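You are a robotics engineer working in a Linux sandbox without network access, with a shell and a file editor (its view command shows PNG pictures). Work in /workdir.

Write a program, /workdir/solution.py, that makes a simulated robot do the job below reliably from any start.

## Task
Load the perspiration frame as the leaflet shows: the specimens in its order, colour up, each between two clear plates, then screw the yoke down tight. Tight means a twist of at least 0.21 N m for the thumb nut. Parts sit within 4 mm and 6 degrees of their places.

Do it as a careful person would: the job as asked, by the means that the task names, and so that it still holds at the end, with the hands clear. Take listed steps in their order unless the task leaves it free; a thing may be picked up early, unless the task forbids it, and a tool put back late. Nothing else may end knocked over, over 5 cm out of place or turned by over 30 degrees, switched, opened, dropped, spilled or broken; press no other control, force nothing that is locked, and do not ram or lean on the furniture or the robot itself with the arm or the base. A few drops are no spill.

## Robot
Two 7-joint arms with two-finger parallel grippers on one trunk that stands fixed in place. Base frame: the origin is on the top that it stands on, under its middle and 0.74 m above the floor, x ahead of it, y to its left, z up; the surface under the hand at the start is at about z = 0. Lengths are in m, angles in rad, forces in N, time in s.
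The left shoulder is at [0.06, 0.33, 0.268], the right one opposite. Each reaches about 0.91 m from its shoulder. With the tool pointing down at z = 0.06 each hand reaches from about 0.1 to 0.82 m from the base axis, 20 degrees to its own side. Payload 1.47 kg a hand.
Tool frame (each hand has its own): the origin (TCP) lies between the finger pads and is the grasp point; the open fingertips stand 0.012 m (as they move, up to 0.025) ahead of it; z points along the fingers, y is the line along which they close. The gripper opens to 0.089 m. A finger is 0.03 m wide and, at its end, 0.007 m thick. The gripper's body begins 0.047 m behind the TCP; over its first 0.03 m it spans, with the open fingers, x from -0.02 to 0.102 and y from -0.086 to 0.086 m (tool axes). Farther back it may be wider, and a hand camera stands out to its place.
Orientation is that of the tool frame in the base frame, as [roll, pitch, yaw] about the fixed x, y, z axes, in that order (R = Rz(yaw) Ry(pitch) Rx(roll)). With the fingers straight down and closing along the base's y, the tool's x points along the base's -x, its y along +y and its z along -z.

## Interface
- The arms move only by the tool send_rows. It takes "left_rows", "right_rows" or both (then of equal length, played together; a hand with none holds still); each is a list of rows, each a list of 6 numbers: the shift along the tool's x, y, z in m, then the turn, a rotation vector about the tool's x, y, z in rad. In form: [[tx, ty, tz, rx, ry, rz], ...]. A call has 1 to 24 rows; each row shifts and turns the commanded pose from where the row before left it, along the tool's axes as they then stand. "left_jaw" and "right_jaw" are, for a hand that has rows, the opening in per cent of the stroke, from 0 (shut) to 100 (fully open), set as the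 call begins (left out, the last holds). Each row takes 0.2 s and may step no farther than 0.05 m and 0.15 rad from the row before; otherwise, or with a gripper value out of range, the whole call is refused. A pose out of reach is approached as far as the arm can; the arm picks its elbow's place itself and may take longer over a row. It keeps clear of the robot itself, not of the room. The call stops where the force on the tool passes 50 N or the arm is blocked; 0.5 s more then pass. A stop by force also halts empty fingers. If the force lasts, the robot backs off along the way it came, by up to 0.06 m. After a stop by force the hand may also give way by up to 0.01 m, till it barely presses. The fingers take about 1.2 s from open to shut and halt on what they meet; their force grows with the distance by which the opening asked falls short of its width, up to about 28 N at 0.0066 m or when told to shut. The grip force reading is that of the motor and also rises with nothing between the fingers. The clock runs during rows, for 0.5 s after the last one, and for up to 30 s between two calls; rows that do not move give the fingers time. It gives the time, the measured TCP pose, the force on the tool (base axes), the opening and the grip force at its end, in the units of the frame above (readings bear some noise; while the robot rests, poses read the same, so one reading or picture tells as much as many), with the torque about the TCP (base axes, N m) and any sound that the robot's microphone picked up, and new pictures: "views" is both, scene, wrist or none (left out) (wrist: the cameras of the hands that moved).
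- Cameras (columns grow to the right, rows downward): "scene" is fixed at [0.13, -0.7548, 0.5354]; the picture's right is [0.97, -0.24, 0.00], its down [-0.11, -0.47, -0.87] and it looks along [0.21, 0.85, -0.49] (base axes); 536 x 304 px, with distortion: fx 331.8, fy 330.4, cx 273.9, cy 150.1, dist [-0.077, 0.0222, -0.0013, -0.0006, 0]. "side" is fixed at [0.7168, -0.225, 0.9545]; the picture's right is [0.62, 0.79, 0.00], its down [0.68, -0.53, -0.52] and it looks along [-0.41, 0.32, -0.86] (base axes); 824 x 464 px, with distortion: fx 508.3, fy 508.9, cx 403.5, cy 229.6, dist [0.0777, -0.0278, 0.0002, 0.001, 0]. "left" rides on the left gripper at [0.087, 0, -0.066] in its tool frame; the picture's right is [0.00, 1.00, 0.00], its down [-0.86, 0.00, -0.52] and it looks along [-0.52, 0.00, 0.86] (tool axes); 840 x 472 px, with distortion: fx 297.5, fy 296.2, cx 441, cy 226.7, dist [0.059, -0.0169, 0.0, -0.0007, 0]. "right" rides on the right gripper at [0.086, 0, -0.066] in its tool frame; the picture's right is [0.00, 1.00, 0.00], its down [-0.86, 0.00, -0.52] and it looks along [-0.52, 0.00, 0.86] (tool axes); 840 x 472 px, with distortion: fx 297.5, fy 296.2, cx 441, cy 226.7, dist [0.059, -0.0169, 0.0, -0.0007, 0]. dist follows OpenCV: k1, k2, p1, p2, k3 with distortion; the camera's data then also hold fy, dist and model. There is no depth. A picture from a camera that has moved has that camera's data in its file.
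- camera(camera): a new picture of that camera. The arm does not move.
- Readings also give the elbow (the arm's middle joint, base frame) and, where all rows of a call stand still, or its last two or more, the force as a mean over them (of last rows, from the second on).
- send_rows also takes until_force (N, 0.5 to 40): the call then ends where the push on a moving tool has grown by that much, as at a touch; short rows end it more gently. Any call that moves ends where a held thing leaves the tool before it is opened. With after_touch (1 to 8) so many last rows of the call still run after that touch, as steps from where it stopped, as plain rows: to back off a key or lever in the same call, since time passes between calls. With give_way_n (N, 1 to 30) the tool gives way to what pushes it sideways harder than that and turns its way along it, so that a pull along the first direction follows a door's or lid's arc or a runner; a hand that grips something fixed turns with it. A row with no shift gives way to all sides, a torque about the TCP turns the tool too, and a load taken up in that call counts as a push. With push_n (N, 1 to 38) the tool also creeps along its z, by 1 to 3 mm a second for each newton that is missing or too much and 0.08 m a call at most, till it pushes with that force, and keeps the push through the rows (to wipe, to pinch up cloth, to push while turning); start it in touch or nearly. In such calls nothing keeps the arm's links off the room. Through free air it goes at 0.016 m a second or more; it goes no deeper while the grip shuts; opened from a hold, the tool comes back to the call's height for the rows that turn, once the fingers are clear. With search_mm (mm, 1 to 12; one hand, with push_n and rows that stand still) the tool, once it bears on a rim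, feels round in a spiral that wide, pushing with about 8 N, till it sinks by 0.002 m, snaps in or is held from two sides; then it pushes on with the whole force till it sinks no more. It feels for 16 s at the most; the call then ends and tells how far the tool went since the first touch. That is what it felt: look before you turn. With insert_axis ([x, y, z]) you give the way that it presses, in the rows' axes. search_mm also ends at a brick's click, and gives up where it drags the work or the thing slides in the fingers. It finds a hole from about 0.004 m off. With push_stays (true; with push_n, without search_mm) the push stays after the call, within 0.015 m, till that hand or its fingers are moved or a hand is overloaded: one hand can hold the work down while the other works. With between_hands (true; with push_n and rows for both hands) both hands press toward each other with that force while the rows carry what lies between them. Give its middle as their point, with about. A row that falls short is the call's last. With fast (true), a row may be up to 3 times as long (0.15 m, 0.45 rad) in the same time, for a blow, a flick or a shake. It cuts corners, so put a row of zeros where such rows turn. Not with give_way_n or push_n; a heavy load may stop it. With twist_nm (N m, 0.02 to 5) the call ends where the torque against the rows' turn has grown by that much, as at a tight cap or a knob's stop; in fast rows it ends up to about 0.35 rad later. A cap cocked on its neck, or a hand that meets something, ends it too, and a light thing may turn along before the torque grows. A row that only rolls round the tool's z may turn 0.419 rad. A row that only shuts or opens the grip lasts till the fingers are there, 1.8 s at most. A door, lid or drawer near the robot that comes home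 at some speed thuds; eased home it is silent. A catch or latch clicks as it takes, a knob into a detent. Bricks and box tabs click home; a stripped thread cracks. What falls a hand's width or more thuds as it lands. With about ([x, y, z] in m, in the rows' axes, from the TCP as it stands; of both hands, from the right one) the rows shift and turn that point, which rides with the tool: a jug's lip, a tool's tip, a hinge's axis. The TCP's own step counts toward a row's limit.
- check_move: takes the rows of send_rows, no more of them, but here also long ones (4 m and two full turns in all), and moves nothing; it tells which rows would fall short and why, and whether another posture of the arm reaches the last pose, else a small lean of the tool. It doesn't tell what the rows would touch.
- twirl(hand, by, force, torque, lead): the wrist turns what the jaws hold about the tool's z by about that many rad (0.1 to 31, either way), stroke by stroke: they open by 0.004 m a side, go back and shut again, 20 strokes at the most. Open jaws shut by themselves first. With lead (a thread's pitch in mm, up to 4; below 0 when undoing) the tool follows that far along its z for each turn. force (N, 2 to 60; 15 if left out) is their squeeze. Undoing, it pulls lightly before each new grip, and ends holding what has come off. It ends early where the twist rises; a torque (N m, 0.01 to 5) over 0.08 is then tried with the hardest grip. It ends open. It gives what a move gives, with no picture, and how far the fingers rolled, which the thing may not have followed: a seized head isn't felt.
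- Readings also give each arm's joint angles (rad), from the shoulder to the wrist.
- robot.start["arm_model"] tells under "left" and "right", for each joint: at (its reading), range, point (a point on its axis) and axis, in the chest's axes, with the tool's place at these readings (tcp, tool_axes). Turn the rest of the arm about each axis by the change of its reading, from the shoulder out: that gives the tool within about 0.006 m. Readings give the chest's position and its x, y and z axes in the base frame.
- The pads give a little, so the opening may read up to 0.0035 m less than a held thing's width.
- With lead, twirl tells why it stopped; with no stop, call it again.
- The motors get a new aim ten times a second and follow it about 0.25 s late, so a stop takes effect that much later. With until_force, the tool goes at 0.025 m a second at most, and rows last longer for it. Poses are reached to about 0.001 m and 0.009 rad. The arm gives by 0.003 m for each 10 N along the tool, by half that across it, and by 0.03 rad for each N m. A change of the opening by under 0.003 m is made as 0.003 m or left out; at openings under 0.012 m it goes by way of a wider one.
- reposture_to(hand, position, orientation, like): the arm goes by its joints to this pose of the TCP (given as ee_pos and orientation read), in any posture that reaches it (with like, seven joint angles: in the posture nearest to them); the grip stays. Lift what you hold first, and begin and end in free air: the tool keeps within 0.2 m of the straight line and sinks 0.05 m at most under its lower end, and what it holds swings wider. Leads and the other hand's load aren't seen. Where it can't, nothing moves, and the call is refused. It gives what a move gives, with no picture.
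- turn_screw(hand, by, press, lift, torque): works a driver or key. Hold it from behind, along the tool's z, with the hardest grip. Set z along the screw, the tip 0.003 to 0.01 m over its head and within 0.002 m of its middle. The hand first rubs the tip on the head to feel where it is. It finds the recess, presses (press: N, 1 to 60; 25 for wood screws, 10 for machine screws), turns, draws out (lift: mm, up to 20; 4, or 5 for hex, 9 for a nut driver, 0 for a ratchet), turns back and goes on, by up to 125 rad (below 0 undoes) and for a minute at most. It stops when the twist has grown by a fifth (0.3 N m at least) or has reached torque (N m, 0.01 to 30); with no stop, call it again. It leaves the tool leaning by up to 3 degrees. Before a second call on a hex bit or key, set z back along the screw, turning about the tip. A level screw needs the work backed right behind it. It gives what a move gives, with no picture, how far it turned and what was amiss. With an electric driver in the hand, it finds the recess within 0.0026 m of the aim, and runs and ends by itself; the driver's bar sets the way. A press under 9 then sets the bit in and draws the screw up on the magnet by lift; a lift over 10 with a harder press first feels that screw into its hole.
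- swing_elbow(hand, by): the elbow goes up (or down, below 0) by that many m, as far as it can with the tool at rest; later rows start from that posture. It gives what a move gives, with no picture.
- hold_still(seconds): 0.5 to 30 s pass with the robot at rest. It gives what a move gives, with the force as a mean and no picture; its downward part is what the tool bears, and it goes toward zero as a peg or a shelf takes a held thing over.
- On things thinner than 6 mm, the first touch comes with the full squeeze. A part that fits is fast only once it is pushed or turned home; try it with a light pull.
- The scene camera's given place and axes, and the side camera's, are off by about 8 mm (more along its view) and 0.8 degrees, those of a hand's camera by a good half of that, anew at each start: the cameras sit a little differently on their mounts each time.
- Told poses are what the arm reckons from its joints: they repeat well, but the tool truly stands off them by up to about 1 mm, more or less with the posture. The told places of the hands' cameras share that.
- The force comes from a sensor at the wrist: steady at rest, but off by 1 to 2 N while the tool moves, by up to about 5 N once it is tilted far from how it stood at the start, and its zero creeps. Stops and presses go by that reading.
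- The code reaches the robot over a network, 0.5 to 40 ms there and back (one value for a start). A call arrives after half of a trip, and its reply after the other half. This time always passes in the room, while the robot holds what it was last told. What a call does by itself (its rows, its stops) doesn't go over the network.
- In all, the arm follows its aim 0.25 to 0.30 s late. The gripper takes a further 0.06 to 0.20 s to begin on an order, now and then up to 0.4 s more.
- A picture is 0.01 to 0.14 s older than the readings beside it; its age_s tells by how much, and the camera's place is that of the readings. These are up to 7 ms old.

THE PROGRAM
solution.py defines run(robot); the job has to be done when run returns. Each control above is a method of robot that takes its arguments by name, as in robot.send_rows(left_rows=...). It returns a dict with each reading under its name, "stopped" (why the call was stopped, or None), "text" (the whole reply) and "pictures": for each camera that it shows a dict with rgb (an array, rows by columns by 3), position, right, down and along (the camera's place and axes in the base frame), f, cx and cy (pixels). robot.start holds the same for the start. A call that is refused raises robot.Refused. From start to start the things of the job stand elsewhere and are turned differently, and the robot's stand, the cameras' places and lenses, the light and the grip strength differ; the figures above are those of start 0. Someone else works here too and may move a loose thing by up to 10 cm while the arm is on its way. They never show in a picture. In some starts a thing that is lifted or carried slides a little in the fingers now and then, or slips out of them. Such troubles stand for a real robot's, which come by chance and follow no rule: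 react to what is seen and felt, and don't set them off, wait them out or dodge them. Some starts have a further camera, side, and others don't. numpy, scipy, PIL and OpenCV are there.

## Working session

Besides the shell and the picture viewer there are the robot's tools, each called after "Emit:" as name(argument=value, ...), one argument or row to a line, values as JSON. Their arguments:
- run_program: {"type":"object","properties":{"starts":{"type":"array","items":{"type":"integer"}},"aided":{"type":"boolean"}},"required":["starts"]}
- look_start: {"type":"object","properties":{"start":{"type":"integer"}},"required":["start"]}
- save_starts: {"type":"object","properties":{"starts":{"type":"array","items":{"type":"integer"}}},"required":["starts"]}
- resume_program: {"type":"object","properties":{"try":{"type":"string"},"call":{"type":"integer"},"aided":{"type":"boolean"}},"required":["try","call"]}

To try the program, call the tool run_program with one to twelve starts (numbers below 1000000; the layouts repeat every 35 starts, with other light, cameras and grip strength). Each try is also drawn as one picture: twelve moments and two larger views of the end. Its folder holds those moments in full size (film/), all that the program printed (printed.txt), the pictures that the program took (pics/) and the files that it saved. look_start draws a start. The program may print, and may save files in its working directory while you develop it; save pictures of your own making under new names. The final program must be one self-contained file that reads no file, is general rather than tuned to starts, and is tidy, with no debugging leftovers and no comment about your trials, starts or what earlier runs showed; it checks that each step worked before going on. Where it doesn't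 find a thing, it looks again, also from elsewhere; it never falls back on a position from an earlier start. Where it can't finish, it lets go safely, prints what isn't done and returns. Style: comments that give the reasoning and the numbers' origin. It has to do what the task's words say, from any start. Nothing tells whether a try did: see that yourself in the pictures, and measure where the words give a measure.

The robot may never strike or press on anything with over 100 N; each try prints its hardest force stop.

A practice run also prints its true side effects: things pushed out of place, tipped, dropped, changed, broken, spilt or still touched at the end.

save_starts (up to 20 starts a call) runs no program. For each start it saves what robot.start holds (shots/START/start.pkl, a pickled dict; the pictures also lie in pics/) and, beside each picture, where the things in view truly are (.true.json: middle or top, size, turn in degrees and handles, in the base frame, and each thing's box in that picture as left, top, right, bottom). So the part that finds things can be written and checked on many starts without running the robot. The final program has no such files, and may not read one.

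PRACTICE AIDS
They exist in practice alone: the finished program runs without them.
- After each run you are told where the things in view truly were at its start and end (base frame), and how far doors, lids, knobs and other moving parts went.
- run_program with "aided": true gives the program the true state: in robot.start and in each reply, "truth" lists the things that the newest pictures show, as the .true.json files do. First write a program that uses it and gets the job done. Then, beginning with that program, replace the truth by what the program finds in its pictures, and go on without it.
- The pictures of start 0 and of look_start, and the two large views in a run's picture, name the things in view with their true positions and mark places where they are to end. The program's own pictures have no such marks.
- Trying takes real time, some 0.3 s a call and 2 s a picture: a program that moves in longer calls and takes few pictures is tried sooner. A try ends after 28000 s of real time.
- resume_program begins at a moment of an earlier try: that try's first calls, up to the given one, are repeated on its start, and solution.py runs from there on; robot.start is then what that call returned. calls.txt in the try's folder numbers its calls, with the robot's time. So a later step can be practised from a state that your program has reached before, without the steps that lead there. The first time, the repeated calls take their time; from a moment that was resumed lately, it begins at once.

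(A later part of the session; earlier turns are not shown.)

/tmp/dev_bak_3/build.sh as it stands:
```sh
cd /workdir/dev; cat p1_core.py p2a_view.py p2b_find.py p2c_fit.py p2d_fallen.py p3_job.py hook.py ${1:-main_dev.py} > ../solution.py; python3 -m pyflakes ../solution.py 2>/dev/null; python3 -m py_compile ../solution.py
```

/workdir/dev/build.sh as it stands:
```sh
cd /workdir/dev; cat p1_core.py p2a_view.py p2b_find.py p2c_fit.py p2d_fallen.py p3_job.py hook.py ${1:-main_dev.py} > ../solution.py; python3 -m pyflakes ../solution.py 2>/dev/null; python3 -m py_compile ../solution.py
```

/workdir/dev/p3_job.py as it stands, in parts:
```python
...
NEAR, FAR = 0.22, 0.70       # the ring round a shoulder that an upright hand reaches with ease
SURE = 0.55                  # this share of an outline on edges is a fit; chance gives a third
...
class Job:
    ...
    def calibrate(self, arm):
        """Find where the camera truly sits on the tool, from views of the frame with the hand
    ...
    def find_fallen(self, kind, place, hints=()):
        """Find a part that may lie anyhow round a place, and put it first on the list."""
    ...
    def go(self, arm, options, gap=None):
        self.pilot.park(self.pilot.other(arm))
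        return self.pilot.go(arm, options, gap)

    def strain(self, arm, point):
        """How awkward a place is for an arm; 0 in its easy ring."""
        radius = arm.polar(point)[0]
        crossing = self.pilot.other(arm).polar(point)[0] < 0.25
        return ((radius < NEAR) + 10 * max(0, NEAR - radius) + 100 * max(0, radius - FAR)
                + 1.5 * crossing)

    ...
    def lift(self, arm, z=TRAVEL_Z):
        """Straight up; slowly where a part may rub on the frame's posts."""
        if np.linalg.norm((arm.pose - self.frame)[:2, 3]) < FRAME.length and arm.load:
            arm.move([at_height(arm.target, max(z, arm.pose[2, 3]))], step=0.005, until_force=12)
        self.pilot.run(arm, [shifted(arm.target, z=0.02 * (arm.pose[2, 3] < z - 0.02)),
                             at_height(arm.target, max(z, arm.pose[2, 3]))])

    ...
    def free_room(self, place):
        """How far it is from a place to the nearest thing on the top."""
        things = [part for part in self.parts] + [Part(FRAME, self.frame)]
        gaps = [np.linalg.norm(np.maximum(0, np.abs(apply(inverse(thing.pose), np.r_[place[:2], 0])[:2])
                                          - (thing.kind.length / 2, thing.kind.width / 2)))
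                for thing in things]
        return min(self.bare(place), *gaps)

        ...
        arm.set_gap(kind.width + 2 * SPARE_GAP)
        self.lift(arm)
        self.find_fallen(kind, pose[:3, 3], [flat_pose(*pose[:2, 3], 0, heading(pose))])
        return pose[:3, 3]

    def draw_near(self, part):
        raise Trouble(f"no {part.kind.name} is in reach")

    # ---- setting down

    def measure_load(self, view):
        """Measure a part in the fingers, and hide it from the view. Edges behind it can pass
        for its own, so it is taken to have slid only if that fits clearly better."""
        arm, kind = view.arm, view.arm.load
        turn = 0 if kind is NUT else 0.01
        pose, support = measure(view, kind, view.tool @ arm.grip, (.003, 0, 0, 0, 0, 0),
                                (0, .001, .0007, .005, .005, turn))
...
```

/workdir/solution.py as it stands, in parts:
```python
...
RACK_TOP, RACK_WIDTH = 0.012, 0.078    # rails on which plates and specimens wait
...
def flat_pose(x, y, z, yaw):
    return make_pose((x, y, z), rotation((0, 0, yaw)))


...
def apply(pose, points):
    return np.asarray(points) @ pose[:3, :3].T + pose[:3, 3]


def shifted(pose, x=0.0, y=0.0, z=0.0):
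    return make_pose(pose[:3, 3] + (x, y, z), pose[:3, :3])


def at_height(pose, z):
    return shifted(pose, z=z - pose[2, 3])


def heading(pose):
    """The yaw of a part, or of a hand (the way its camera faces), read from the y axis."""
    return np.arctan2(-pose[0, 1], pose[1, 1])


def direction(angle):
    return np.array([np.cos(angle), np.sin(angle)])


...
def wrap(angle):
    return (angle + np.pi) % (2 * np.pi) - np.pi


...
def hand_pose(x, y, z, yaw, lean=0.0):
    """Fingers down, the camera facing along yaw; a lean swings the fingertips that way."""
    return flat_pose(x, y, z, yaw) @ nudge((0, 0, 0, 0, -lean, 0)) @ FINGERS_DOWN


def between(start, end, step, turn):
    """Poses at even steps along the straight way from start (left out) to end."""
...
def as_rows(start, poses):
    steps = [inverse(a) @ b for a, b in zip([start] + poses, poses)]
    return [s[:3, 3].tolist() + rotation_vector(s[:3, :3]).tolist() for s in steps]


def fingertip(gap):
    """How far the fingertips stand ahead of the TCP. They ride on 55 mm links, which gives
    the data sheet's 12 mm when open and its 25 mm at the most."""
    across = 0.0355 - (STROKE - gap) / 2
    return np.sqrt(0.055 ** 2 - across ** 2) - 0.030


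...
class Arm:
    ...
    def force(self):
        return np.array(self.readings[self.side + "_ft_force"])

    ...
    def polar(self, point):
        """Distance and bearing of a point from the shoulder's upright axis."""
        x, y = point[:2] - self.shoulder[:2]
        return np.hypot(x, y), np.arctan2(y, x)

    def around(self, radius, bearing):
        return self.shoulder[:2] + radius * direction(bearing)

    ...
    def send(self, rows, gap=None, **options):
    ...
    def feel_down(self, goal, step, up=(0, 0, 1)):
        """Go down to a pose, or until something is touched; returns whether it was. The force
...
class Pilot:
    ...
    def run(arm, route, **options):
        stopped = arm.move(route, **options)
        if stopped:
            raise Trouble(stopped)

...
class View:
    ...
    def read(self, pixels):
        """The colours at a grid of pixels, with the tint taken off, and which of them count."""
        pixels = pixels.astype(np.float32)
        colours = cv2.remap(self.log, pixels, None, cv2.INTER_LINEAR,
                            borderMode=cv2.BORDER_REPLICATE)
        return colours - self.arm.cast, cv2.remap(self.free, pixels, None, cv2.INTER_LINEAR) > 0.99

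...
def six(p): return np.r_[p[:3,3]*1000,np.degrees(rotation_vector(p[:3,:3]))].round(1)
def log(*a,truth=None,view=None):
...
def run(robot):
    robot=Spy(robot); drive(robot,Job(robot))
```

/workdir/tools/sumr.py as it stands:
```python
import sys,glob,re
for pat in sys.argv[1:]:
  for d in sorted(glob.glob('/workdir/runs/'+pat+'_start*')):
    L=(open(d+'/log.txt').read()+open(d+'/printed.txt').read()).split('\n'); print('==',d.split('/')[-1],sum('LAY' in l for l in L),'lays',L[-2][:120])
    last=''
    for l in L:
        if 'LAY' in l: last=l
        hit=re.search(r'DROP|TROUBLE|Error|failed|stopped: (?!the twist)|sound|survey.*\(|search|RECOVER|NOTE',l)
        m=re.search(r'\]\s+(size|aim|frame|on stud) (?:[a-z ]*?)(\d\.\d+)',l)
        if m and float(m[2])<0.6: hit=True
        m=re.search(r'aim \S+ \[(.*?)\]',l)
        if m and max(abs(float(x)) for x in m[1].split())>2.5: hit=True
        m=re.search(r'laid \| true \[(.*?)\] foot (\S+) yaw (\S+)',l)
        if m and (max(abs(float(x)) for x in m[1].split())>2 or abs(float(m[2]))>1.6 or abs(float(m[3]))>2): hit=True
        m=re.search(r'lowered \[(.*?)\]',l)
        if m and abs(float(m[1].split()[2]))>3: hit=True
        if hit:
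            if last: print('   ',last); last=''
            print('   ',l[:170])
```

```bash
        return False

    def seat(self, arm):
        """Set a held part on the stack, and let go."""
        kind = arm.load
        rims = [] if kind in SPECIMENS else [STUD_TOP] if kind is YOKE else [STUD_TOP, PIN_TOP]
        for _ in range(3):
            seat = self.over_frame(arm, 0)
            if self.ease_down(arm, seat, rims):
                log('  lowered', six(inverse(self.frame @ seat) @ arm.pose @ arm.grip))  #DBG
                self.let_go(arm, kind)
                return
            self.lift(arm)
        raise Trouble(f"the {kind.name} doesn't go into the frame")

    # ---- checking and mending

    def unlay(self, pose=None):
        """Count the top part of the stack as one that has to be picked up again."""
        kind = self.laid.pop()
        self.wanted[kind] += 1
        pose = self.frame @ make_pose((0, 0, self.stack)) if pose is None else pose
        self.parts.insert(0, Part(kind, pose, 2.0, fallen=True))

    def inspect(self, arm):
        """See that the top specimen lies in its place, under a plate or not. If it doesn't,
        clear the way to it. The posts hold all other parts to within 1 mm."""
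        count = max((n for n, kind in enumerate(self.laid) if kind in SPECIMENS), default=None)
        if count is None or PRESSURE_PLATE in self.laid:
            return
        for view in itertools.chain([self.look(arm)], self.views_of(arm, self.frame[:3, 3])):
            self.check_frame(view)
            place = self.frame @ make_pose((0, 0, self.level(count)))
            pose, support = measure(view, self.laid[count], place, (.012, .011, 0, 0, 0, .2),
                                    (0, 0, .001, 0, 0, 0))
            off = np.linalg.norm((pose - place)[:2, 3]), abs(wrap(heading(pose) - heading(place)))
            log('  inspect', round(support, 2), six(inverse(place) @ pose), truth=(self.laid[count], pose))  #DBG
            if support > SURE and off[0] < 0.003 and off[1] < np.radians(4):
                return
        log('  RECOVER specimen is off')  #DBG
        if len(self.laid) > count + 1:
            self.unlay()
            self.set_aside(self.fetch(PLATE, 0))
        self.unlay(pose)
        if support < SURE:
            self.find_fallen(self.parts.pop(0).kind, place[:3, 3])

    def lay(self):
        """Fetch the next part and put it on the stack."""
        kind = self.plan[len(self.laid)]
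        log('LAY', kind.name)  #DBG
        arm = self.fetch(kind, 0)
        self.seat(arm)
        log('  laid', truth=(kind, self.frame @ make_pose((0, 0, self.stack))), view=self.look(arm))  #DBG
        self.laid.append(kind)
        self.wanted[kind] -= 1
        self.confirmed = False
        self.inspect(arm)

    def recover(self, trouble):
        """Come back to a known state: empty hands up, and the frame and any lost part found."""
        print(f"{trouble}; looking again")
        for arm in self.pilot.arms:
            kind, place = arm.load, arm.pose[:3, 3]
            if kind and (isinstance(trouble, Dropped) or not arm.holds()):
                log('  DROPPED', kind.name, six(arm.pose)); dump(self)  #DBG
                self.let_go(arm, kind)
                self.find_fallen(kind, place)
                return
            if kind:
                self.lift(arm)
                self.set_aside(arm)
            elif place[2] < TRAVEL_Z - 0.005:
                self.lift(arm)
        self.find_frame()

    # ---- the nuts

    def start_nut(self, x):
        """Fetch a nut and set it on a stud. Its bore has a chamfer, which centres it from 1.5 mm
        off if the hand presses and gives way; from farther off it has to be felt for."""
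        log('LAY nut')  #DBG
        arm = self.fetch(NUT, x)
        for _ in range(3):
            seat = self.over_frame(arm, x)
            tool = self.frame @ seat @ inverse(arm.grip)
            self.pilot.run(arm, [shifted(tool, z=0.006)])
            if arm.feel_down(shifted(tool, z=-LEAD_IN - 0.004), 0.0012):
                for way in ({"give_way_n": 1.5, "push_n": 8}, {"search_mm": 3, "push_n": 6}):
                    arm.send([STILL] * 10, **way)
                    off = arm.pose[:3, 3] - tool[:3, 3]
                    log('  nut', list(way)[0], off * 1000, truth=(NUT, arm.pose @ arm.grip))  #DBG
                    if abs(off[2] + LEAD_IN) < 0.6 * LEAD_IN and np.hypot(*off[:2]) < 0.005:
                        arm.load, self.confirmed = None, False
                        self.nuts[x], self.wanted[NUT] = 0.0, self.wanted[NUT] - 1
                        self.turn_nut(arm, x, 2.0, SNUG)
                        return
            self.pilot.run(arm, [shifted(arm.pose, z=0.02)])
        raise Trouble("the nut doesn't go onto its stud")

    def turn_nut(self, arm, x, angle, torque):
        """Turn the nut between the fingers and leave it. Returns whether it rose to torque."""
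        bears = arm.twirl(angle, torque)
        self.nuts[x] += arm.readings["fingers rolled"]
        log('  twirl', x, torque, bears, arm.readings['fingers rolled'], arm.readings['strokes'], round(self.nuts[x], 1))  #DBG
        self.pilot.run(arm, [shifted(arm.pose, z=0.025)], gap=NUT.width + SPARE_GAP)
        return bears

    def grip_nut(self, x):
        """Bring the open fingers round the nut on a stud. Returns the arm, and the nut's height
        over the yoke as it is seen."""
        z = max(STUD_TOP - LEAD_IN - PITCH * self.nuts[x] / (2 * np.pi), self.stack)
        stud = apply(self.frame, (x, 0, z))
        plans = [(flat_pose(x, 0, z, turn), stroke)
                 for stroke in (STROKE_TURNS, []) for turn in nut_turns(x)]
        tool = lambda pose: pinch(Part(NUT, self.frame @ pose), 0)
        options = [[shifted(tool(nut), z=0.025), tool(nut)] + [tool(nut @ t) for t in stroke]
                   for nut, stroke in plans]
        arm = self.handiest(stud)
        if not arm.calibrated:
            self.calibrate(arm)
        nut = self.frame @ plans[self.go(arm, options, NUT.width + SPARE_GAP)][0]
        view = self.look(arm)
        pose, support = measure(view, NUT, nut, (.004, .004, .005, 0, 0, 0))
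        log('  on stud', round(support, 2), 'h %.1f' % (1000 * (pose[2, 3] - self.stack)), six(inverse(nut) @ pose)[:3], truth=(NUT, pose))  #DBG
        if support > SURE:
            self.pilot.run(arm, [shifted(pinch(Part(NUT, pose), 0), z=0.015)])
            if not arm.feel_down(pinch(Part(NUT, pose), 0), 0.004):
                return arm, pose[2, 3] - self.frame[2, 3] - self.stack
        raise Trouble("a nut isn't found on its stud")

    def screw_down(self):
        """The yoke rocks on the pressure plate's bosses, so the nuts are brought down together:
        each by count to within a turn of the yoke, then by turns, until neither goes on."""
        free_run = 2 * np.pi * (STUD_TOP - LEAD_IN - self.stack) / PITCH - 6
        for x in sorted(self.nuts, key=self.nuts.get, reverse=True):
            while self.nuts[x] < free_run - 1:
                if self.turn_nut(self.grip_nut(x)[0], x, min(15, free_run - self.nuts[x]), SNUG):
                    break
        firm = []
        for _ in range(24):
            x = min((x for x in self.nuts if x not in firm), key=self.nuts.get)
            before, (arm, height) = self.nuts[x], self.grip_nut(x)
            bears = self.turn_nut(arm, x, 3.0, TIGHT)
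            if bears and height > 0.004:
                raise Trouble("a nut binds before it reaches the yoke")
            # A nut that goes on may have taken the load off the other.
            firm = (firm if self.nuts[x] - before < 1 else []) + [x] * bears
            if len(firm) == 2:
                self.tight = True
                log('  end', view=self.look(arm))  #DBG
                return
        raise Trouble("the nuts don't come tight")

    # ---- the whole

    def step(self):
        if not self.plan:
            order = self.survey()
            self.plan = [kind for specimen in order for kind in (PLATE, specimen)]
            self.plan += [PLATE, PRESSURE_PLATE, YOKE]
        elif self.laid != self.plan:
            self.lay()
        elif len(self.nuts) < 2:
            self.start_nut(next(x for x in (STUD_X, -STUD_X) if x not in self.nuts))
        else:
            self.screw_down()
        dump(self)  #DBG

    def work(self):
        """Fifteen steps do the job; the rest are for making up what goes wrong."""
        trouble = None
        for _ in range(32):
            try:
                if trouble:
                    self.recover(trouble)
                    trouble = None
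                self.step()
                if self.tight:
                    return
            except Missing:
                raise
            except (Trouble, self.robot.Refused) as error:
                if self.frame is None:
                    raise
                trouble = error
                log('  NOTE', error)  #DBG
                SPY.troubles += not isinstance(error, Dropped)  #DBG
                if SPY.troubles > 4: raise  #DBG
        raise Trouble(trouble or "the stack doesn't stay as it is laid")

    def withdraw(self):
        """Put down what is held, and take both hands away."""
        for arm in self.pilot.arms:
            try:
                if arm.load:
                    self.lift(arm)
                    self.set_aside(arm)
                self.pilot.park(arm)
            except (Trouble, self.robot.Refused) as error:
                print(f"The {arm.side} hand stays where it is: {error}")

    def left_undone(self):
        if not self.plan:
            return "the whole job"
        return ", ".join([f"lay the {kind.name}" for kind in self.plan[len(self.laid):]]
                         + ["fit a thumb nut"] * (2 - len(self.nuts)) + ["tighten the nuts"])
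E
python3 - <<'E'
def sub(path,old,new):
    s=open(path).read(); assert s.count(old)==1,(path,old,s.count(old)); open(path,'w').write(s.replace(old,new))
sub('/workdir/dev/p1_core.py','''class Dropped(Trouble):''','''class Missing(Trouble):
    """Something that the job needs is nowhere to be seen."""


class Dropped(Trouble):''')
sub('/workdir/dev/p1_core.py','import itertools\n','import copy\nimport itertools\n')
sub('/workdir/dev/p2a_view.py','''    def read(self, pixels):''','''    def without(self, boxes):
        view = copy.copy(self)
        view.free = self.free.copy()
        for box in boxes:
            view.hide(box)
        return view

    def read(self, pixels):''')
sub('/workdir/dev/p2b_find.py','''    fallen: bool = False        # then it may lie at any height, and tilted
''','''    fallen: bool = False        # then it may lie at any height, and tilted
    tries: int = 0
''')
sub('/workdir/dev/p2d_fallen.py','class Clues:','FOUND = 1.2\n\n\nclass Clues:')
H='/workdir/dev/hook.py'
sub(H,"s.tag=''; s.n=0;","s.tag=''; s.n=0; s.troubles=0; s.inject=None; s.trace=open('trace.txt','w');")
sub(H,"            rep=getattr(s.r,name)(**k); s.note(rep)\n","""            rep=s.inject(s,name,k) if s.inject else None
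            if rep is None: rep=getattr(s.r,name)(**k)
            s.note(rep)
            h=k.get('hand') or ('left' if 'left_rows' in k else 'right' if 'right_rows' in k else None)
            if h and name!='check_move': builtins.print(s.n,name[:4],h[0],len(k.get(h+'_rows',[])),{a:b for a,b in k.items() if 'rows' not in a and a not in('hand','position','orientation','like')},'t%.1f'%rep['t'],(1000*np.array(rep[h+'_ee_pos'])).round(1),np.array(rep[h+'_ft_force']),'gap %.1f'%(1000*rep[h+'_finger_gap']),(rep['stopped'] or '')[:40],file=s.trace,flush=True)
""")
s=open(H).read(); s=s[:s.index('STATES={}')]+'''STATES={}
def dump(job):
    st={k:v for k,v in SPY.start.items() if k not in('truth','text')}
    st['pictures']={c:{k:v for k,v in p.items() if k!='rgb'} for c,p in st['pictures'].items()}
    STATES[SPY.n]=dict(start=st,wanted={k.name:v for k,v in job.wanted.items()},parts=[(p.kind.name,p.pose,p.score,p.fallen) for p in job.parts],laid=[k.name for k in job.laid],plan=[k.name for k in job.plan],loads=[a.load and a.load.name for a in job.pilot.arms],
        attrs=copy.deepcopy({k:v for k,v in vars(job).items() if isinstance(v,(float,int,np.ndarray)) or k=='nuts'}),leaflet=job.pilot.leaflet,readings=dict(SPY.state),
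        arms=[(a.mount,a.calibrated,a.cast,a.shade,a.grip,a.span) for a in job.pilot.arms],truth=SPY.truth)
    if job.bare and 'bare' not in STATES: STATES['bare']=[c.cell_contents for c in job.bare.__closure__ if isinstance(c.cell_contents,np.ndarray)][0].astype(np.float16)
    pickle.dump(STATES,open('states.pkl','wb'))
def restore(robot,S):
    K={k.name:k for k in KIT}; now=dict(robot.start); spy=Spy(robot); spy.start=S['start']; job=Job(spy)
    job.pilot.arms[0].readings.update(S['readings']); job.pilot.arms[0].readings.update(now)
    spy.state.update(S['readings'])
    job.wanted={K[k]:v for k,v in S['wanted'].items()}; job.parts=[Part(K[k],*r) for k,*r in S['parts']]
    job.laid=[K[k] for k in S['laid']]; job.plan=[K[k] for k in S['plan']]
    room=S['bare'].astype(float)
    job.bare=lambda p: room[tuple(np.rint((p[:2]-(0.4,0))/.005+170).astype(int).clip(0,340)[::-1])]
    for a,l in zip(job.pilot.arms,S['loads']): a.load=K.get(l); a.target=a.pose
    vars(job).update(S['attrs']); job.pilot.set_room(S['leaflet'])
    for a,r in zip(job.pilot.arms,S['arms']): a.mount,a.calibrated,a.cast,a.shade,a.grip,a.span=r
    return spy,job
def drive(robot,job,work=None):
    t=time.time()
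    try: (work or job.work)(); print('DONE')
    except (Trouble,robot.Refused) as e: print('TROUBLE',e); dump(job)
    finally: robot.save(); print('real',round(time.time()-t))
    job.withdraw()
'''; open(H,'w').write(s)
open('/workdir/dev/main_dev.py','w').write('''
def run(robot):
    robot=Spy(robot); drive(robot,Job(robot))
''')
sub('/workdir/dev/resume.py',"print(list(S)); S=S[n]","print(list(S)); S=dict(S[n],bare=S['bare'],truth=None)")
E
sh dev/build.sh; python3 -c "import pyflakes" 
```

```text
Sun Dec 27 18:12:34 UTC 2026Traceback (most recent call last):
  File "<string>", line 1, in <module>
    import pyflakes
ModuleNotFoundError: No module named 'pyflakes'
```

```bash
cd /workdir; cat > tools/sub.py <<'E'
def sub(path,old,new):
    path='/workdir/dev/'+path; s=open(path).read(); assert s.count(old)==1,(path,old,s.count(old)); open(path,'w').write(s.replace(old,new))
def cut(path,first,last,new):
    """replace from the start of `first` up to (not including) `last`"""
    path='/workdir/dev/'+path; s=open(path).read(); assert s.count(first)==1,(first,s.count(first)); i=s.index(first); j=s.index(last,i+1) if last else len(s); open(path,'w').write(s[:i]+new+s[j:])
E
cat > tools/lint.py <<'E'
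import ast,builtins,symtable,sys
src=open('/workdir/solution.py').read(); top=symtable.symtable(src,'s','exec'); names={s.get_name() for s in top.get_symbols() if s.is_assigned() or s.is_imported() or s.is_namespace()}|set(dir(builtins))
used=set()
def walk(t):
    for s in t.get_symbols():
        if s.is_referenced() and (s.is_global() or t is top):
            used.add(s.get_name())
            if s.get_name() not in names: print('undefined',s.get_name(),'in',t.get_name())
        if t.get_type()=='function' and s.is_local() and not s.is_referenced() and not s.is_parameter() and s.get_name()[0] not in '_.' and '-v' in sys.argv and not any(s.get_name() in [x.get_name() for x in c.get_symbols()] for c in t.get_children()): print('unused local',s.get_name(),t.get_name())
    for c in t.get_children(): walk(c)
walk(top)
tree=ast.parse(src); defined={n.name for n in ast.walk(tree) if isinstance(n,ast.FunctionDef)}|{n.attr for n in ast.walk(tree) if isinstance(n,ast.Attribute) and isinstance(n.ctx,ast.Store)}|{n.target.id for n in ast.walk(tree) if isinstance(n,ast.AnnAssign)}
attrs={n.attr for n in ast.walk(tree) if isinstance(n,ast.Attribute)}
for n in ast.walk(tree):
    if isinstance(n,ast.Attribute) and isinstance(n.value,ast.Name) and n.value.id in('self','arm','part','view','job','kind') and n.attr not in defined and n.attr not in('meta',): print('attr?',n.value.id,n.attr,n.lineno)
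if '-v' in sys.argv:
    print('unused globals',names-set(dir(builtins))-used)
    print('unused methods',{n.name for c in tree.body if isinstance(c,ast.ClassDef) for n in c.body if isinstance(n,ast.FunctionDef)}-attrs)
    print('long lines',[i+1 for i,l in enumerate(src.split('\n')) if len(l)>100])
E
sed -i 's#python3 -m pyflakes ../solution.py 2>/dev/null;#python3 ../tools/lint.py;#' dev/build.sh
PYTHONPATH=tools python3 - <<'E'
from sub import *
cut('p3_job.py','    def draw_near(self, part):','    # ---- setting down','''    def way_to_slide(self, arm, part):
        """Where to slide a part so that it is in easy reach: first sideways off its rails, then
        over the barest stretch of the top. Returns the two places."""
        kind, ways = part.kind, []
        aside = (RACK_WIDTH + kind.length) / 2 * (part.place[2] > 0.003)
        ends = np.outer((-0.5, 0, 0.5), part.pose[:2, 0]) * (kind.length - kind.width)
        for sign, extra, swing in itertools.product((1, -1), (0.012, 0.03), np.arange(-6, 7) * 0.05):
            corner = part.place[:2] + sign * (aside + extra) * direction(heading(part.pose))
            radius, bearing = arm.polar(corner)
            goal = arm.around(np.clip(radius, NEAR + 0.05, FAR - 0.04), bearing + swing)
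            room = [min(0.02, self.free_room(place + end) - kind.width / 2)
                    for place in np.linspace(corner, goal, 6) for end in ends]
            merit = min(room) + np.mean(room) - 0.02 * abs(swing) - 0.2 * extra - 0.05 * radius
            ways.append((merit, [corner, goal]))
        return max(ways, key=lambda way: way[0])[1]

    def draw_near(self, part):
        """Slide a part that no hand can pinch to where one can. A hand that leans, with its
        camera on top, reaches farther. Its two fingertips press on the part's middle and take
        it along, since rubber grips better than the top does. Returns where the part is left."""
        kind, place = part.kind, part.place
        arm = min(self.pilot.arms, key=lambda arm: self.strain(arm, place))
        if not arm.calibrated:
            self.calibrate(arm)
        self.parts.remove(part)
        part = self.find_fallen(kind, place, [part.pose])
        if part is None:
            return place
        self.parts.remove(part)
        top = apply(part.pose, (0, 0, kind.thickness))
        way = [top] + [np.r_[place, kind.thickness] for place in self.way_to_slide(arm, part)]
        inward = arm.polar(top)[1] + np.pi
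        yaw = inward + wrap(2 * (heading(part.pose) + np.pi / 2 - inward)) / 2
        gap, options = 0.02, []
        for lean in (0.3, 0.5, 0.7, 0.85, 1.0):
            for turn in np.unique(np.round(wrap(yaw - inward) * np.array([1, 0.5, 0]), 1)):
                tool = hand_pose(0, 0, 0, inward + turn, -lean)
                edge = apply(tool, (-0.015, 0, fingertip(gap)))
                tools = [shifted(tool, *(point - edge)) for point in way]
                options.append([shifted(tools[0], z=0.08)] + tools)
        tools = options[self.go(arm, options, gap)][1:]
        log('  NOTE slide', kind.name, np.array(way).round(3).tolist(), six(tools[0]), arm.joints, truth=(kind, part.pose))  #DBG
        self.pilot.run(arm, [shifted(tools[0], z=0.012)])
        # Leaning, the sensor reads up to 5 N off; what it reads in free air is added.
        push = float(np.clip(5 + arm.force[2], 1, 12))
        arm.feel_down(shifted(tools[0], z=-0.02), 0.002)
        for goal, step in zip(tools[1:], (0.002, 0.004)):
            for pose in between(arm.pose, at_height(goal, arm.pose[2, 3]), 20 * step, 1):
                rows = as_rows(arm.pose, between(arm.pose, at_height(pose, arm.pose[2, 3]), step, 1))
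                arm.send(rows, push_n=push, insert_axis=arm.pose[2, :3].dot(-1).tolist())
                log('    slid', six(arm.pose)[:3], arm.force)  #DBG
        self.lift(arm)
        self.find_fallen(kind, way[-1], [flat_pose(*way[-1][:2], 0, heading(part.pose))])
        return way[-1]

''')
sub('p3_job.py','''            if support > SURE and off[0] < 0.003 and off[1] < np.radians(4):
                return
''','''            if support > SURE:
                break
        if support > SURE and off[0] < 0.003 and off[1] < np.radians(4):
            return
''')
E
sh dev/build.sh
```

```text
(no output)
```

Emit:
run_program(
  starts=[1,4,6],
  aided=true,
)

```text
start 1: the program ran to its end; ended at 1330 s after 595 calls; force stops 0; side effects: none; picture: runs/025_start1/film.png
truly, at the start (base frame, m): frame base middle [0.188, -0.008, 0.045], turned 87.0 degrees; acrylic plate middle [0.213, 0.177, 0.015], turned -3.0 degrees; webbing specimen middle [0.296, -0.299, 0.013], turned -22.0 degrees; acrylic plate middle [0.217, 0.267, 0.015], turned -3.0 degrees; webbing specimen middle [0.35, -0.163, 0.013], turned -22.0 degrees; acrylic plate middle [0.221, 0.357, 0.015], turned -3.0 degrees; webbing specimen middle [0.269, -0.366, 0.013], turned -22.0 degrees; acrylic plate middle [0.464, 0.308, 0.015], turned -7.0 degrees; webbing specimen middle [0.323, -0.231, 0.013], turned -22.0 degrees; acrylic plate middle [0.475, 0.397, 0.015], turned -7.0 degrees; pressure plate middle [0.453, 0.219, 0.023], turned -7.0 degrees; yoke bar middle [0.327, 0.045, 0.004], turned 37.0 degrees; thumb nut middle [0.472, -0.193, 0.008], turned 40.0 degrees; thumb nut middle [0.446, -0.045, 0.008], turned -6.0 degrees; plate rest middle [0.464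, 0.308, 0.006], turned -97.0 degrees; leaflet middle [0.643, -0.036, 0.133], turned -89.0 degrees
truly, at the end (base frame, m): frame base middle [0.188, -0.008, 0.045], turned 87.0 degrees; acrylic plate middle [0.188, -0.007, 0.031], turned 87.0 degrees; webbing specimen middle [0.189, -0.006, 0.02], turned 87.0 degrees; acrylic plate middle [0.188, -0.008, 0.039], turned 87.0 degrees; webbing specimen middle [0.188, -0.008, 0.028], turned -93.0 degrees; acrylic plate middle [0.189, -0.007, 0.046], turned -93.0 degrees; webbing specimen middle [0.189, -0.007, 0.035], turned -93.0 degrees; acrylic plate middle [0.188, -0.007, 0.024], turned -93.0 degrees; webbing specimen middle [0.189, -0.006, 0.042], turned 87.0 degrees; acrylic plate middle [0.188, -0.007, 0.016], turned -93.0 degrees; pressure plate middle [0.189, -0.008, 0.06], turned -93.0 degrees; yoke bar middle [0.188, -0.007, 0.075], turned 86.0 degrees; thumb nut middle [0.185, -0.07, 0.086], turned -67.0 degrees; thumb nut middle [0.192, 0.055, 0.087], turned -14.0 degrees
DONE
real 878

start 4: the program ran to its end; ended at 811 s after 387 calls; force stops 0; side effects: pf plate4 is still touched; picture: runs/025_start4/film.png
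truly, at the start (base frame, m): frame base middle [0.525, -0.111, 0.045], turned 104.0 degrees; acrylic plate middle [0.372, -0.099, 0.015], turned 109.0 degrees; webbing specimen middle [0.818, -0.094, 0.013], turned 108.0 degrees; acrylic plate middle [0.287, -0.128, 0.015], turned 109.0 degrees; webbing specimen middle [0.679, -0.138, 0.013], turned 108.0 degrees; acrylic plate middle [0.201, -0.157, 0.015], turned 109.0 degrees; webbing specimen middle [0.887, -0.071, 0.013], turned 108.0 degrees; acrylic plate middle [0.263, 0.129, 0.015], turned 90.0 degrees; webbing specimen middle [0.748, -0.116, 0.013], turned 108.0 degrees; acrylic plate middle [0.173, 0.13, 0.015], turned 90.0 degrees; pressure plate middle [0.353, 0.129, 0.023], turned 90.0 degrees; yoke bar middle [0.542, 0.041, 0.004], turned -163.0 degrees; thumb nut middle [0.723, 0.037, 0.008], turned -1.0 degrees; thumb nut middle [0.637, 0.123, 0.008], turned 28.0 degrees; plate rest middle [0.263, 0.129, 0.006], turned 0.0 degrees; plate rest middle [0.287, -0.128, 0.006], turned 19.0 degrees
truly, at the end (base frame, m): frame base middle [0.525, -0.111, 0.045], turned 104.0 degrees; acrylic plate middle [0.525, -0.112, 0.031], turned 104.0 degrees; webbing specimen middle [0.525, -0.109, 0.02], turned 104.0 degrees; acrylic plate middle [0.524, -0.11, 0.017], turned 103.0 degrees; webbing specimen middle [0.526, -0.112, 0.027], turned 104.0 degrees; acrylic plate middle [0.201, -0.157, 0.015], turned 109.0 degrees; webbing specimen middle [0.524, -0.11, 0.035], turned 103.0 degrees; acrylic plate middle [0.525, -0.111, 0.024], turned 104.0 degrees; webbing specimen middle [0.595, -0.331, 0.013], turned 88.0 degrees; acrylic plate middle [0.171, 0.129, 0.212], turned 89.0 degrees; pressure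 plate middle [0.353, 0.129, 0.023], turned 90.0 degrees; yoke bar middle [0.542, 0.041, 0.004], turned -163.0 degrees; thumb nut middle [0.723, 0.037, 0.008], turned -1.0 degrees; thumb nut middle [0.637, 0.123, 0.008], turned 28.0 degrees; plate rest middle [0.263, 0.129, 0.006], turned 0.0 degrees; plate rest middle [0.287, -0.128, 0.006], turned 19.0 degrees
stopped in row 5 (left hand): the arm was blocked (forearm on something outside); the commanded pose is now the measured one; looking again
stopped in row 3 (left hand): the arm was blocked (forearm on something outside); the commanded pose is now the measured one; looking again
stopped in row 3 (left hand): the arm was blocked (forearm on something outside); the commanded pose is now the measured one; looking again
the left hand finds no way there; looking again
TROUBLE the left hand finds no way there
real 617
The left hand stays where it is: the left hand finds no way there

start 6: the program ran to its end; ended at 1447 s after 661 calls; force stops 0; side effects: none; picture: runs/025_start6/film.png
truly, at the start (base frame, m): frame base middle [0.277, 0.166, 0.045], turned -169.0 degrees; acrylic plate middle [0.242, 0.382, 0.015], turned 19.0 degrees; webbing specimen middle [0.202, -0.15, 0.013], turned -9.0 degrees; acrylic plate middle [0.213, 0.467, 0.015], turned 19.0 degrees; webbing specimen middle [0.225, -0.006, 0.013], turned -9.0 degrees; acrylic plate middle [0.184, 0.552, 0.015], turned 19.0 degrees; webbing specimen middle [0.191, -0.222, 0.013], turned -9.0 degrees; acrylic plate middle [0.411, 0.501, 0.015], turned 18.0 degrees; webbing specimen middle [0.214, -0.078, 0.013], turned -9.0 degrees; acrylic plate middle [0.382, 0.586, 0.015], turned 18.0 degrees; pressure plate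 middle [0.439, 0.415, 0.023], turned 18.0 degrees; yoke bar middle [0.351, -0.188, 0.004], turned 91.0 degrees; thumb nut middle [0.423, 0.138, 0.008], turned -49.0 degrees; thumb nut middle [0.324, 0.044, 0.008], turned -58.0 degrees; plate rest middle [0.411, 0.501, 0.006], turned -72.0 degrees; leaflet middle [0.585, 0.121, 0.133], turned -90.0 degrees
truly, at the end (base frame, m): frame base middle [0.277, 0.166, 0.045], turned -169.0 degrees; acrylic plate middle [0.278, 0.166, 0.046], turned 11.0 degrees; webbing specimen middle [0.277, 0.166, 0.02], turned 11.0 degrees; acrylic plate middle [0.277, 0.166, 0.039], turned 11.0 degrees; webbing specimen middle [0.278, 0.166, 0.028], turned 12.0 degrees; acrylic plate middle [0.277, 0.166, 0.031], turned 11.0 degrees; webbing specimen middle [0.277, 0.166, 0.035], turned 12.0 degrees; acrylic plate middle [0.277, 0.166, 0.024], turned 11.0 degrees; webbing specimen middle [0.277, 0.166, 0.042], turned 11.0 degrees; acrylic plate middle [0.278, 0.167, 0.016], turned 11.0 degrees; pressure plate middle [0.277, 0.166, 0.06], turned -169.0 degrees; yoke bar middle [0.277, 0.166, 0.074], turned 11.0 degrees; thumb nut middle [0.338, 0.178, 0.086], turned -112.0 degrees; thumb nut middle [0.215, 0.154, 0.086], turned 63.0 degrees; plate rest middle [0.213, 0.467, 0.006], turned -71.0 degrees; plate rest middle [0.411, 0.501, 0.006], turned -72.0 degrees
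the yoke has slipped out of the fingers; looking again
DONE
real 988
```

```bash
cd /workdir; python3 tools/sumr.py 025; grep -n "slid\|twirl\|on stud" runs/025_start4/log.txt runs/025_start1/log.txt | cut -d: -f3- | cut -c1-150 | head -70
```

```text
== 025_start1 13 lays real 878
    [24] LAY clear plate
    [52]   aim 0.52 [ 0.9 -0.3  0.5 -0.  -0.5  0.2] 0.52 [ 1.1 -0.2  0.5  0.2 -1.   0.2] | true [0.6 0. ] foot -1.1 yaw 0.5 tilt 0
    [131] LAY clear plate
    [146]   aim 0.48 [-0.1 -0.2  0.7  0.  -0.6 -0.3] 0.48 [-0.  -0.3  0.7  0.1 -0.8 -0.5] | true [0.2 0.1] foot -0.5 yaw 0.6 tilt 0
    [405] LAY pressure plate
    [417]   aim 0.51 [-0.6 -0.5 -0.4 -0.  -0.3 -0.2] 0.61 [ 1.7 -0.5 -1.1 -0.   0.3 -0.2] | true [0.6 0.8] foot 0.0 yaw 0.0 tilt 0
== 025_start4 7 lays The left hand stays where it is: the left hand finds no way there
    [83] LAY red specimen
    [108]   RECOVER red specimen (np.float64(2.71), array([ -52.1, -289.4,   12.2]), array([ 1., -0.])) | true [-0.2  0.2] foot -0.2 yaw -0.7 tilt 0
    [115]   NOTE slide red specimen [[0.818, -0.094, 0.015], [0.856, -0.206, 0.002], [0.716, -0.262, 0.002]] [ 819.2  -93.4   43.7 -168.4  -25.6  -43. ] [ 0.27  0.96  0.06  1
    [134]   frame 0.0 [0. 0. 0. 0.] | true [-0.3 -0.4] foot 0.0 yaw 0.5 tilt 0
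    [134]   frame 0.0 [0. 0. 0. 0.] | true [-0.3 -0.4] foot 0.0 yaw 0.5 tilt 0
    [134]   RECOVER red specimen (np.float64(2.92), array([-173.9, -167.2,   11.1]), array([ 0., -2.])) | true [-0.4  0.2] foot -0.2 yaw -0.5 tilt 0
    [165] LAY clear plate
    [208]   laid | true [0.6 1.1] foot -6.4 yaw 0.0 tilt 0
    [209] LAY blue specimen
    [212]   size blue specimen 0.02 [ -6.1   0.2   4.   -0.    0.  -11.5] | true [-95.8  25.1] foot -4.0 yaw 1.7 tilt 0
    [213]   NOTE look again blue specimen
    [247] LAY clear plate
    [260]   aim 0.54 [-0.1  0.  -0.3 -0.  -0.2  0.4] 0.56 [ 0.  -0.  -0.5 -0.  -0.4  0.5] | true [ 1.1 -0.2] foot -0.4 yaw 0.0 tilt 0
    [290] LAY yellow specimen
    [299]   RECOVER yellow specimen (np.float64(2.83), array([-174. , -247.1,   12.3]), array([-1., -1.])) | true [-0. -0.] foot -0.1 yaw 0.6 tilt 0
    [306]   NOTE slide yellow specimen [[0.806, -0.221, 0.014], [0.823, -0.321, 0.002], [0.719, -0.355, 0.002]] [ 807.1 -220.8   43.6 -172.   -12.5  -43.9] [ 0.13  0.79  0.02
    [325]   RECOVER yellow specimen (np.float64(2.93), array([-270. , -144. ,   12.6]), array([ 0., -1.])) | true [-0.2 -0.4] foot -0.3 yaw -0.2 tilt 0
    [350]   lowered [-0.1 -0.2  3.1  0.   0.2  0. ]
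    [354] LAY clear plate
      [365] send_rows stopped: stopped in row 5 (left hand): the arm was blocked (forearm on something outside)
    [365]   NOTE stopped in row 5 (left hand): the arm was blocked (forearm on something outside); the commanded pose is now the measured one
      [367] send_rows stopped: stopped in row 3 (left hand): the arm was blocked (forearm on something outside)
    [367]   NOTE stopped in row 3 (left hand): the arm was blocked (forearm on something outside); the commanded pose is now the measured one
      [369] send_rows stopped: stopped in row 3 (left hand): the arm was blocked (forearm on something outside)
    [369]   NOTE stopped in row 3 (left hand): the arm was blocked (forearm on something outside); the commanded pose is now the measured one
    [375]   NOTE the left hand finds no way there
    [381]   NOTE the left hand finds no way there
    TROUBLE the left hand finds no way there
== 025_start6 14 lays real 988
    [24] LAY clear plate
    [83]   laid | true [0.7 2.2] foot 0.0 yaw -0.2 tilt 0
    [406] LAY pressure plate
    [411]   size pressure plate 0.5 [ 0.8  0.6  0.1 -0.1  0.6  0. ] | true [-2.2 -1.2] foot -0.1 yaw -0.3 tilt 0
    [412]   NOTE look again pressure plate
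    [424]   RECOVER pressure plate (np.float64(2.7), array([207.8, 214.1,  10.1]), array([0., 0.])) | true [-1.6 -0.5] foot 0.9 yaw -0.4 tilt 0
    [462] LAY yoke
      [473] send_rows stopped: stopped in row 7 (left hand): the held thing left the tool
    [473]   NOTE the yoke has slipped out of the fingers
    [473]   DROPPED yoke [314.6 -18.7 140.2 -79.4 161.4  -0.5]
    [484]   frame 0.54 [ 0.5 -3.2 -0.6 -0. ] | true [-0.8  3.2] foot 0.1 yaw 0.1 tilt 0
    [484]   RECOVER yoke (np.float64(2.79), array([   6.4, -247.9,    0.5]), array([ 0., -1.])) | true [0.5 0.3] foot 0.6 yaw -0.1 tilt 0
[115]   NOTE slide red specimen [[0.818, -0.094, 0.015], [0.856, -0.206, 0.002], [0.716, -0.262, 0.002]] [ 819.2  -93.4   43.7 -168.4  -25.6  -43. ] [
[119]     slid [ 830.6 -131.2   43.7] [-0.9  2.   4.4]
[120]     slid [ 844.1 -168.2   43.6] [-1.6  2.4  5.7]
[121]     slid [ 857.6 -206.2   43.7] [-1.   2.1  4.6]
[122]     slid [ 788.4 -236.    43.7] [1.4 1.8 4.6]
[123]     slid [ 717.1 -261.9   43.5] [1.5 0.8 4.7]
[306]   NOTE slide yellow specimen [[0.806, -0.221, 0.014], [0.823, -0.321, 0.002], [0.719, -0.355, 0.002]] [ 807.1 -220.8   43.6 -172.   -12.5  -43.9
[310]     slid [ 812.8 -253.3   43.8] [-0.5  2.3  4.8]
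[311]     slid [ 817.1 -287.6   43.7] [-0.4  1.9  4.8]
[312]     slid [ 824.3 -321.9   44. ] [-0.6  1.4  4.6]
[313]     slid [ 773.3 -338.2   43.7] [1.7 1.  5.7]
[314]     slid [ 720.2 -355.1   43.6] [1.1 1.2 4.2]
  [492] twirl stopped: the twist at the wrist rose to the torque asked for
[492]   twirl 0.0625 0.05 True 0.384 2 0.4
  [513] twirl stopped: the twist at the wrist rose to the torque asked for
[513]   twirl -0.0625 0.05 True 0.297 2 0.3
[517]   on stud 1.0 h 6.8 [ 1.1  2.2 -0.7] | true [-0.5  0.3] foot 0.6 yaw -67.8 tilt 0
[520]   twirl 0.0625 0.05 False 14.992 6 15.4
[524]   on stud 1.0 h 3.6 [ 1.1  2.2 -0.8] | true [-0.4  0.4] foot 0.8 yaw -28.8 tilt 0
[527]   twirl 0.0625 0.05 False 14.992 7 30.4
[531]   on stud 0.98 h 6.6 [-0.  -0.3 -0.9] | true [-0.4  0.5] foot 0.8 yaw 27.0 tilt 0
[534]   twirl -0.0625 0.05 False 14.992 6 15.3
[538]   on stud 1.0 h 3.4 [-0.  -0.5 -1. ] | true [-0.4  0.7] foot 1.0 yaw 67.0 tilt 0
[541]   twirl -0.0625 0.05 False 14.992 6 30.3
[545]   on stud 1.0 h 0.9 [-0.4 -0.6 -0.6] | true [-0.   0.8] foot 0.5 yaw -70.0 tilt 0
[548]   twirl -0.0625 0.32 False 3.002 3 33.3
[552]   on stud 1.0 h 0.6 [ 1.3  2.4 -0.9] | true [-0.6  0.2] foot 0.8 yaw 12.2 tilt 0
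[555]   twirl 0.0625 0.32 False 3.002 3 33.4
[559]   on stud 1.0 h 0.0 [-0.1 -0.5 -0.9] | true [-0.4  0.8] foot 1.4 yaw -62.0 tilt 0
[562]   twirl -0.0625 0.32 False 3.002 3 36.3
[566]   on stud 1.0 h -0.0 [ 1.1  2.4 -0.9] | true [-0.5  0.1] foot 1.4 yaw 21.2 tilt 0
[569]   twirl 0.0625 0.32 False 3.002 3 36.4
[573]   on stud 1.0 h -0.3 [-0.1 -0.7 -0.6] | true [-0.3  0.9] foot 0.7 yaw -54.0 tilt 0
  [576] twirl stopped: the twist at the wrist rose to the torque asked for
[576]   twirl -0.0625 0.32 True 2.304 4 38.6
[580]   on stud 0.98 h -0.2 [ 0.9  2.4 -0.5] | true [-0.2  0.2] foot 0.6 yaw 28.2 tilt 0
  [583] twirl stopped: the twist at the wrist rose to the torque asked for
[583]   twirl 0.0625 0.32 True 1.763 3 38.1
[587]   on stud 1.0 h -1.1 [-0.1 -0.5 -1.2] | true [-0.4  0.7] foot 0.5 yaw -27.0 tilt 0
  [590] twirl stopped: the twist at the wrist rose to the torque asked for
[590]   twirl -0.0625 0.32 True 0.017 2 38.6
```

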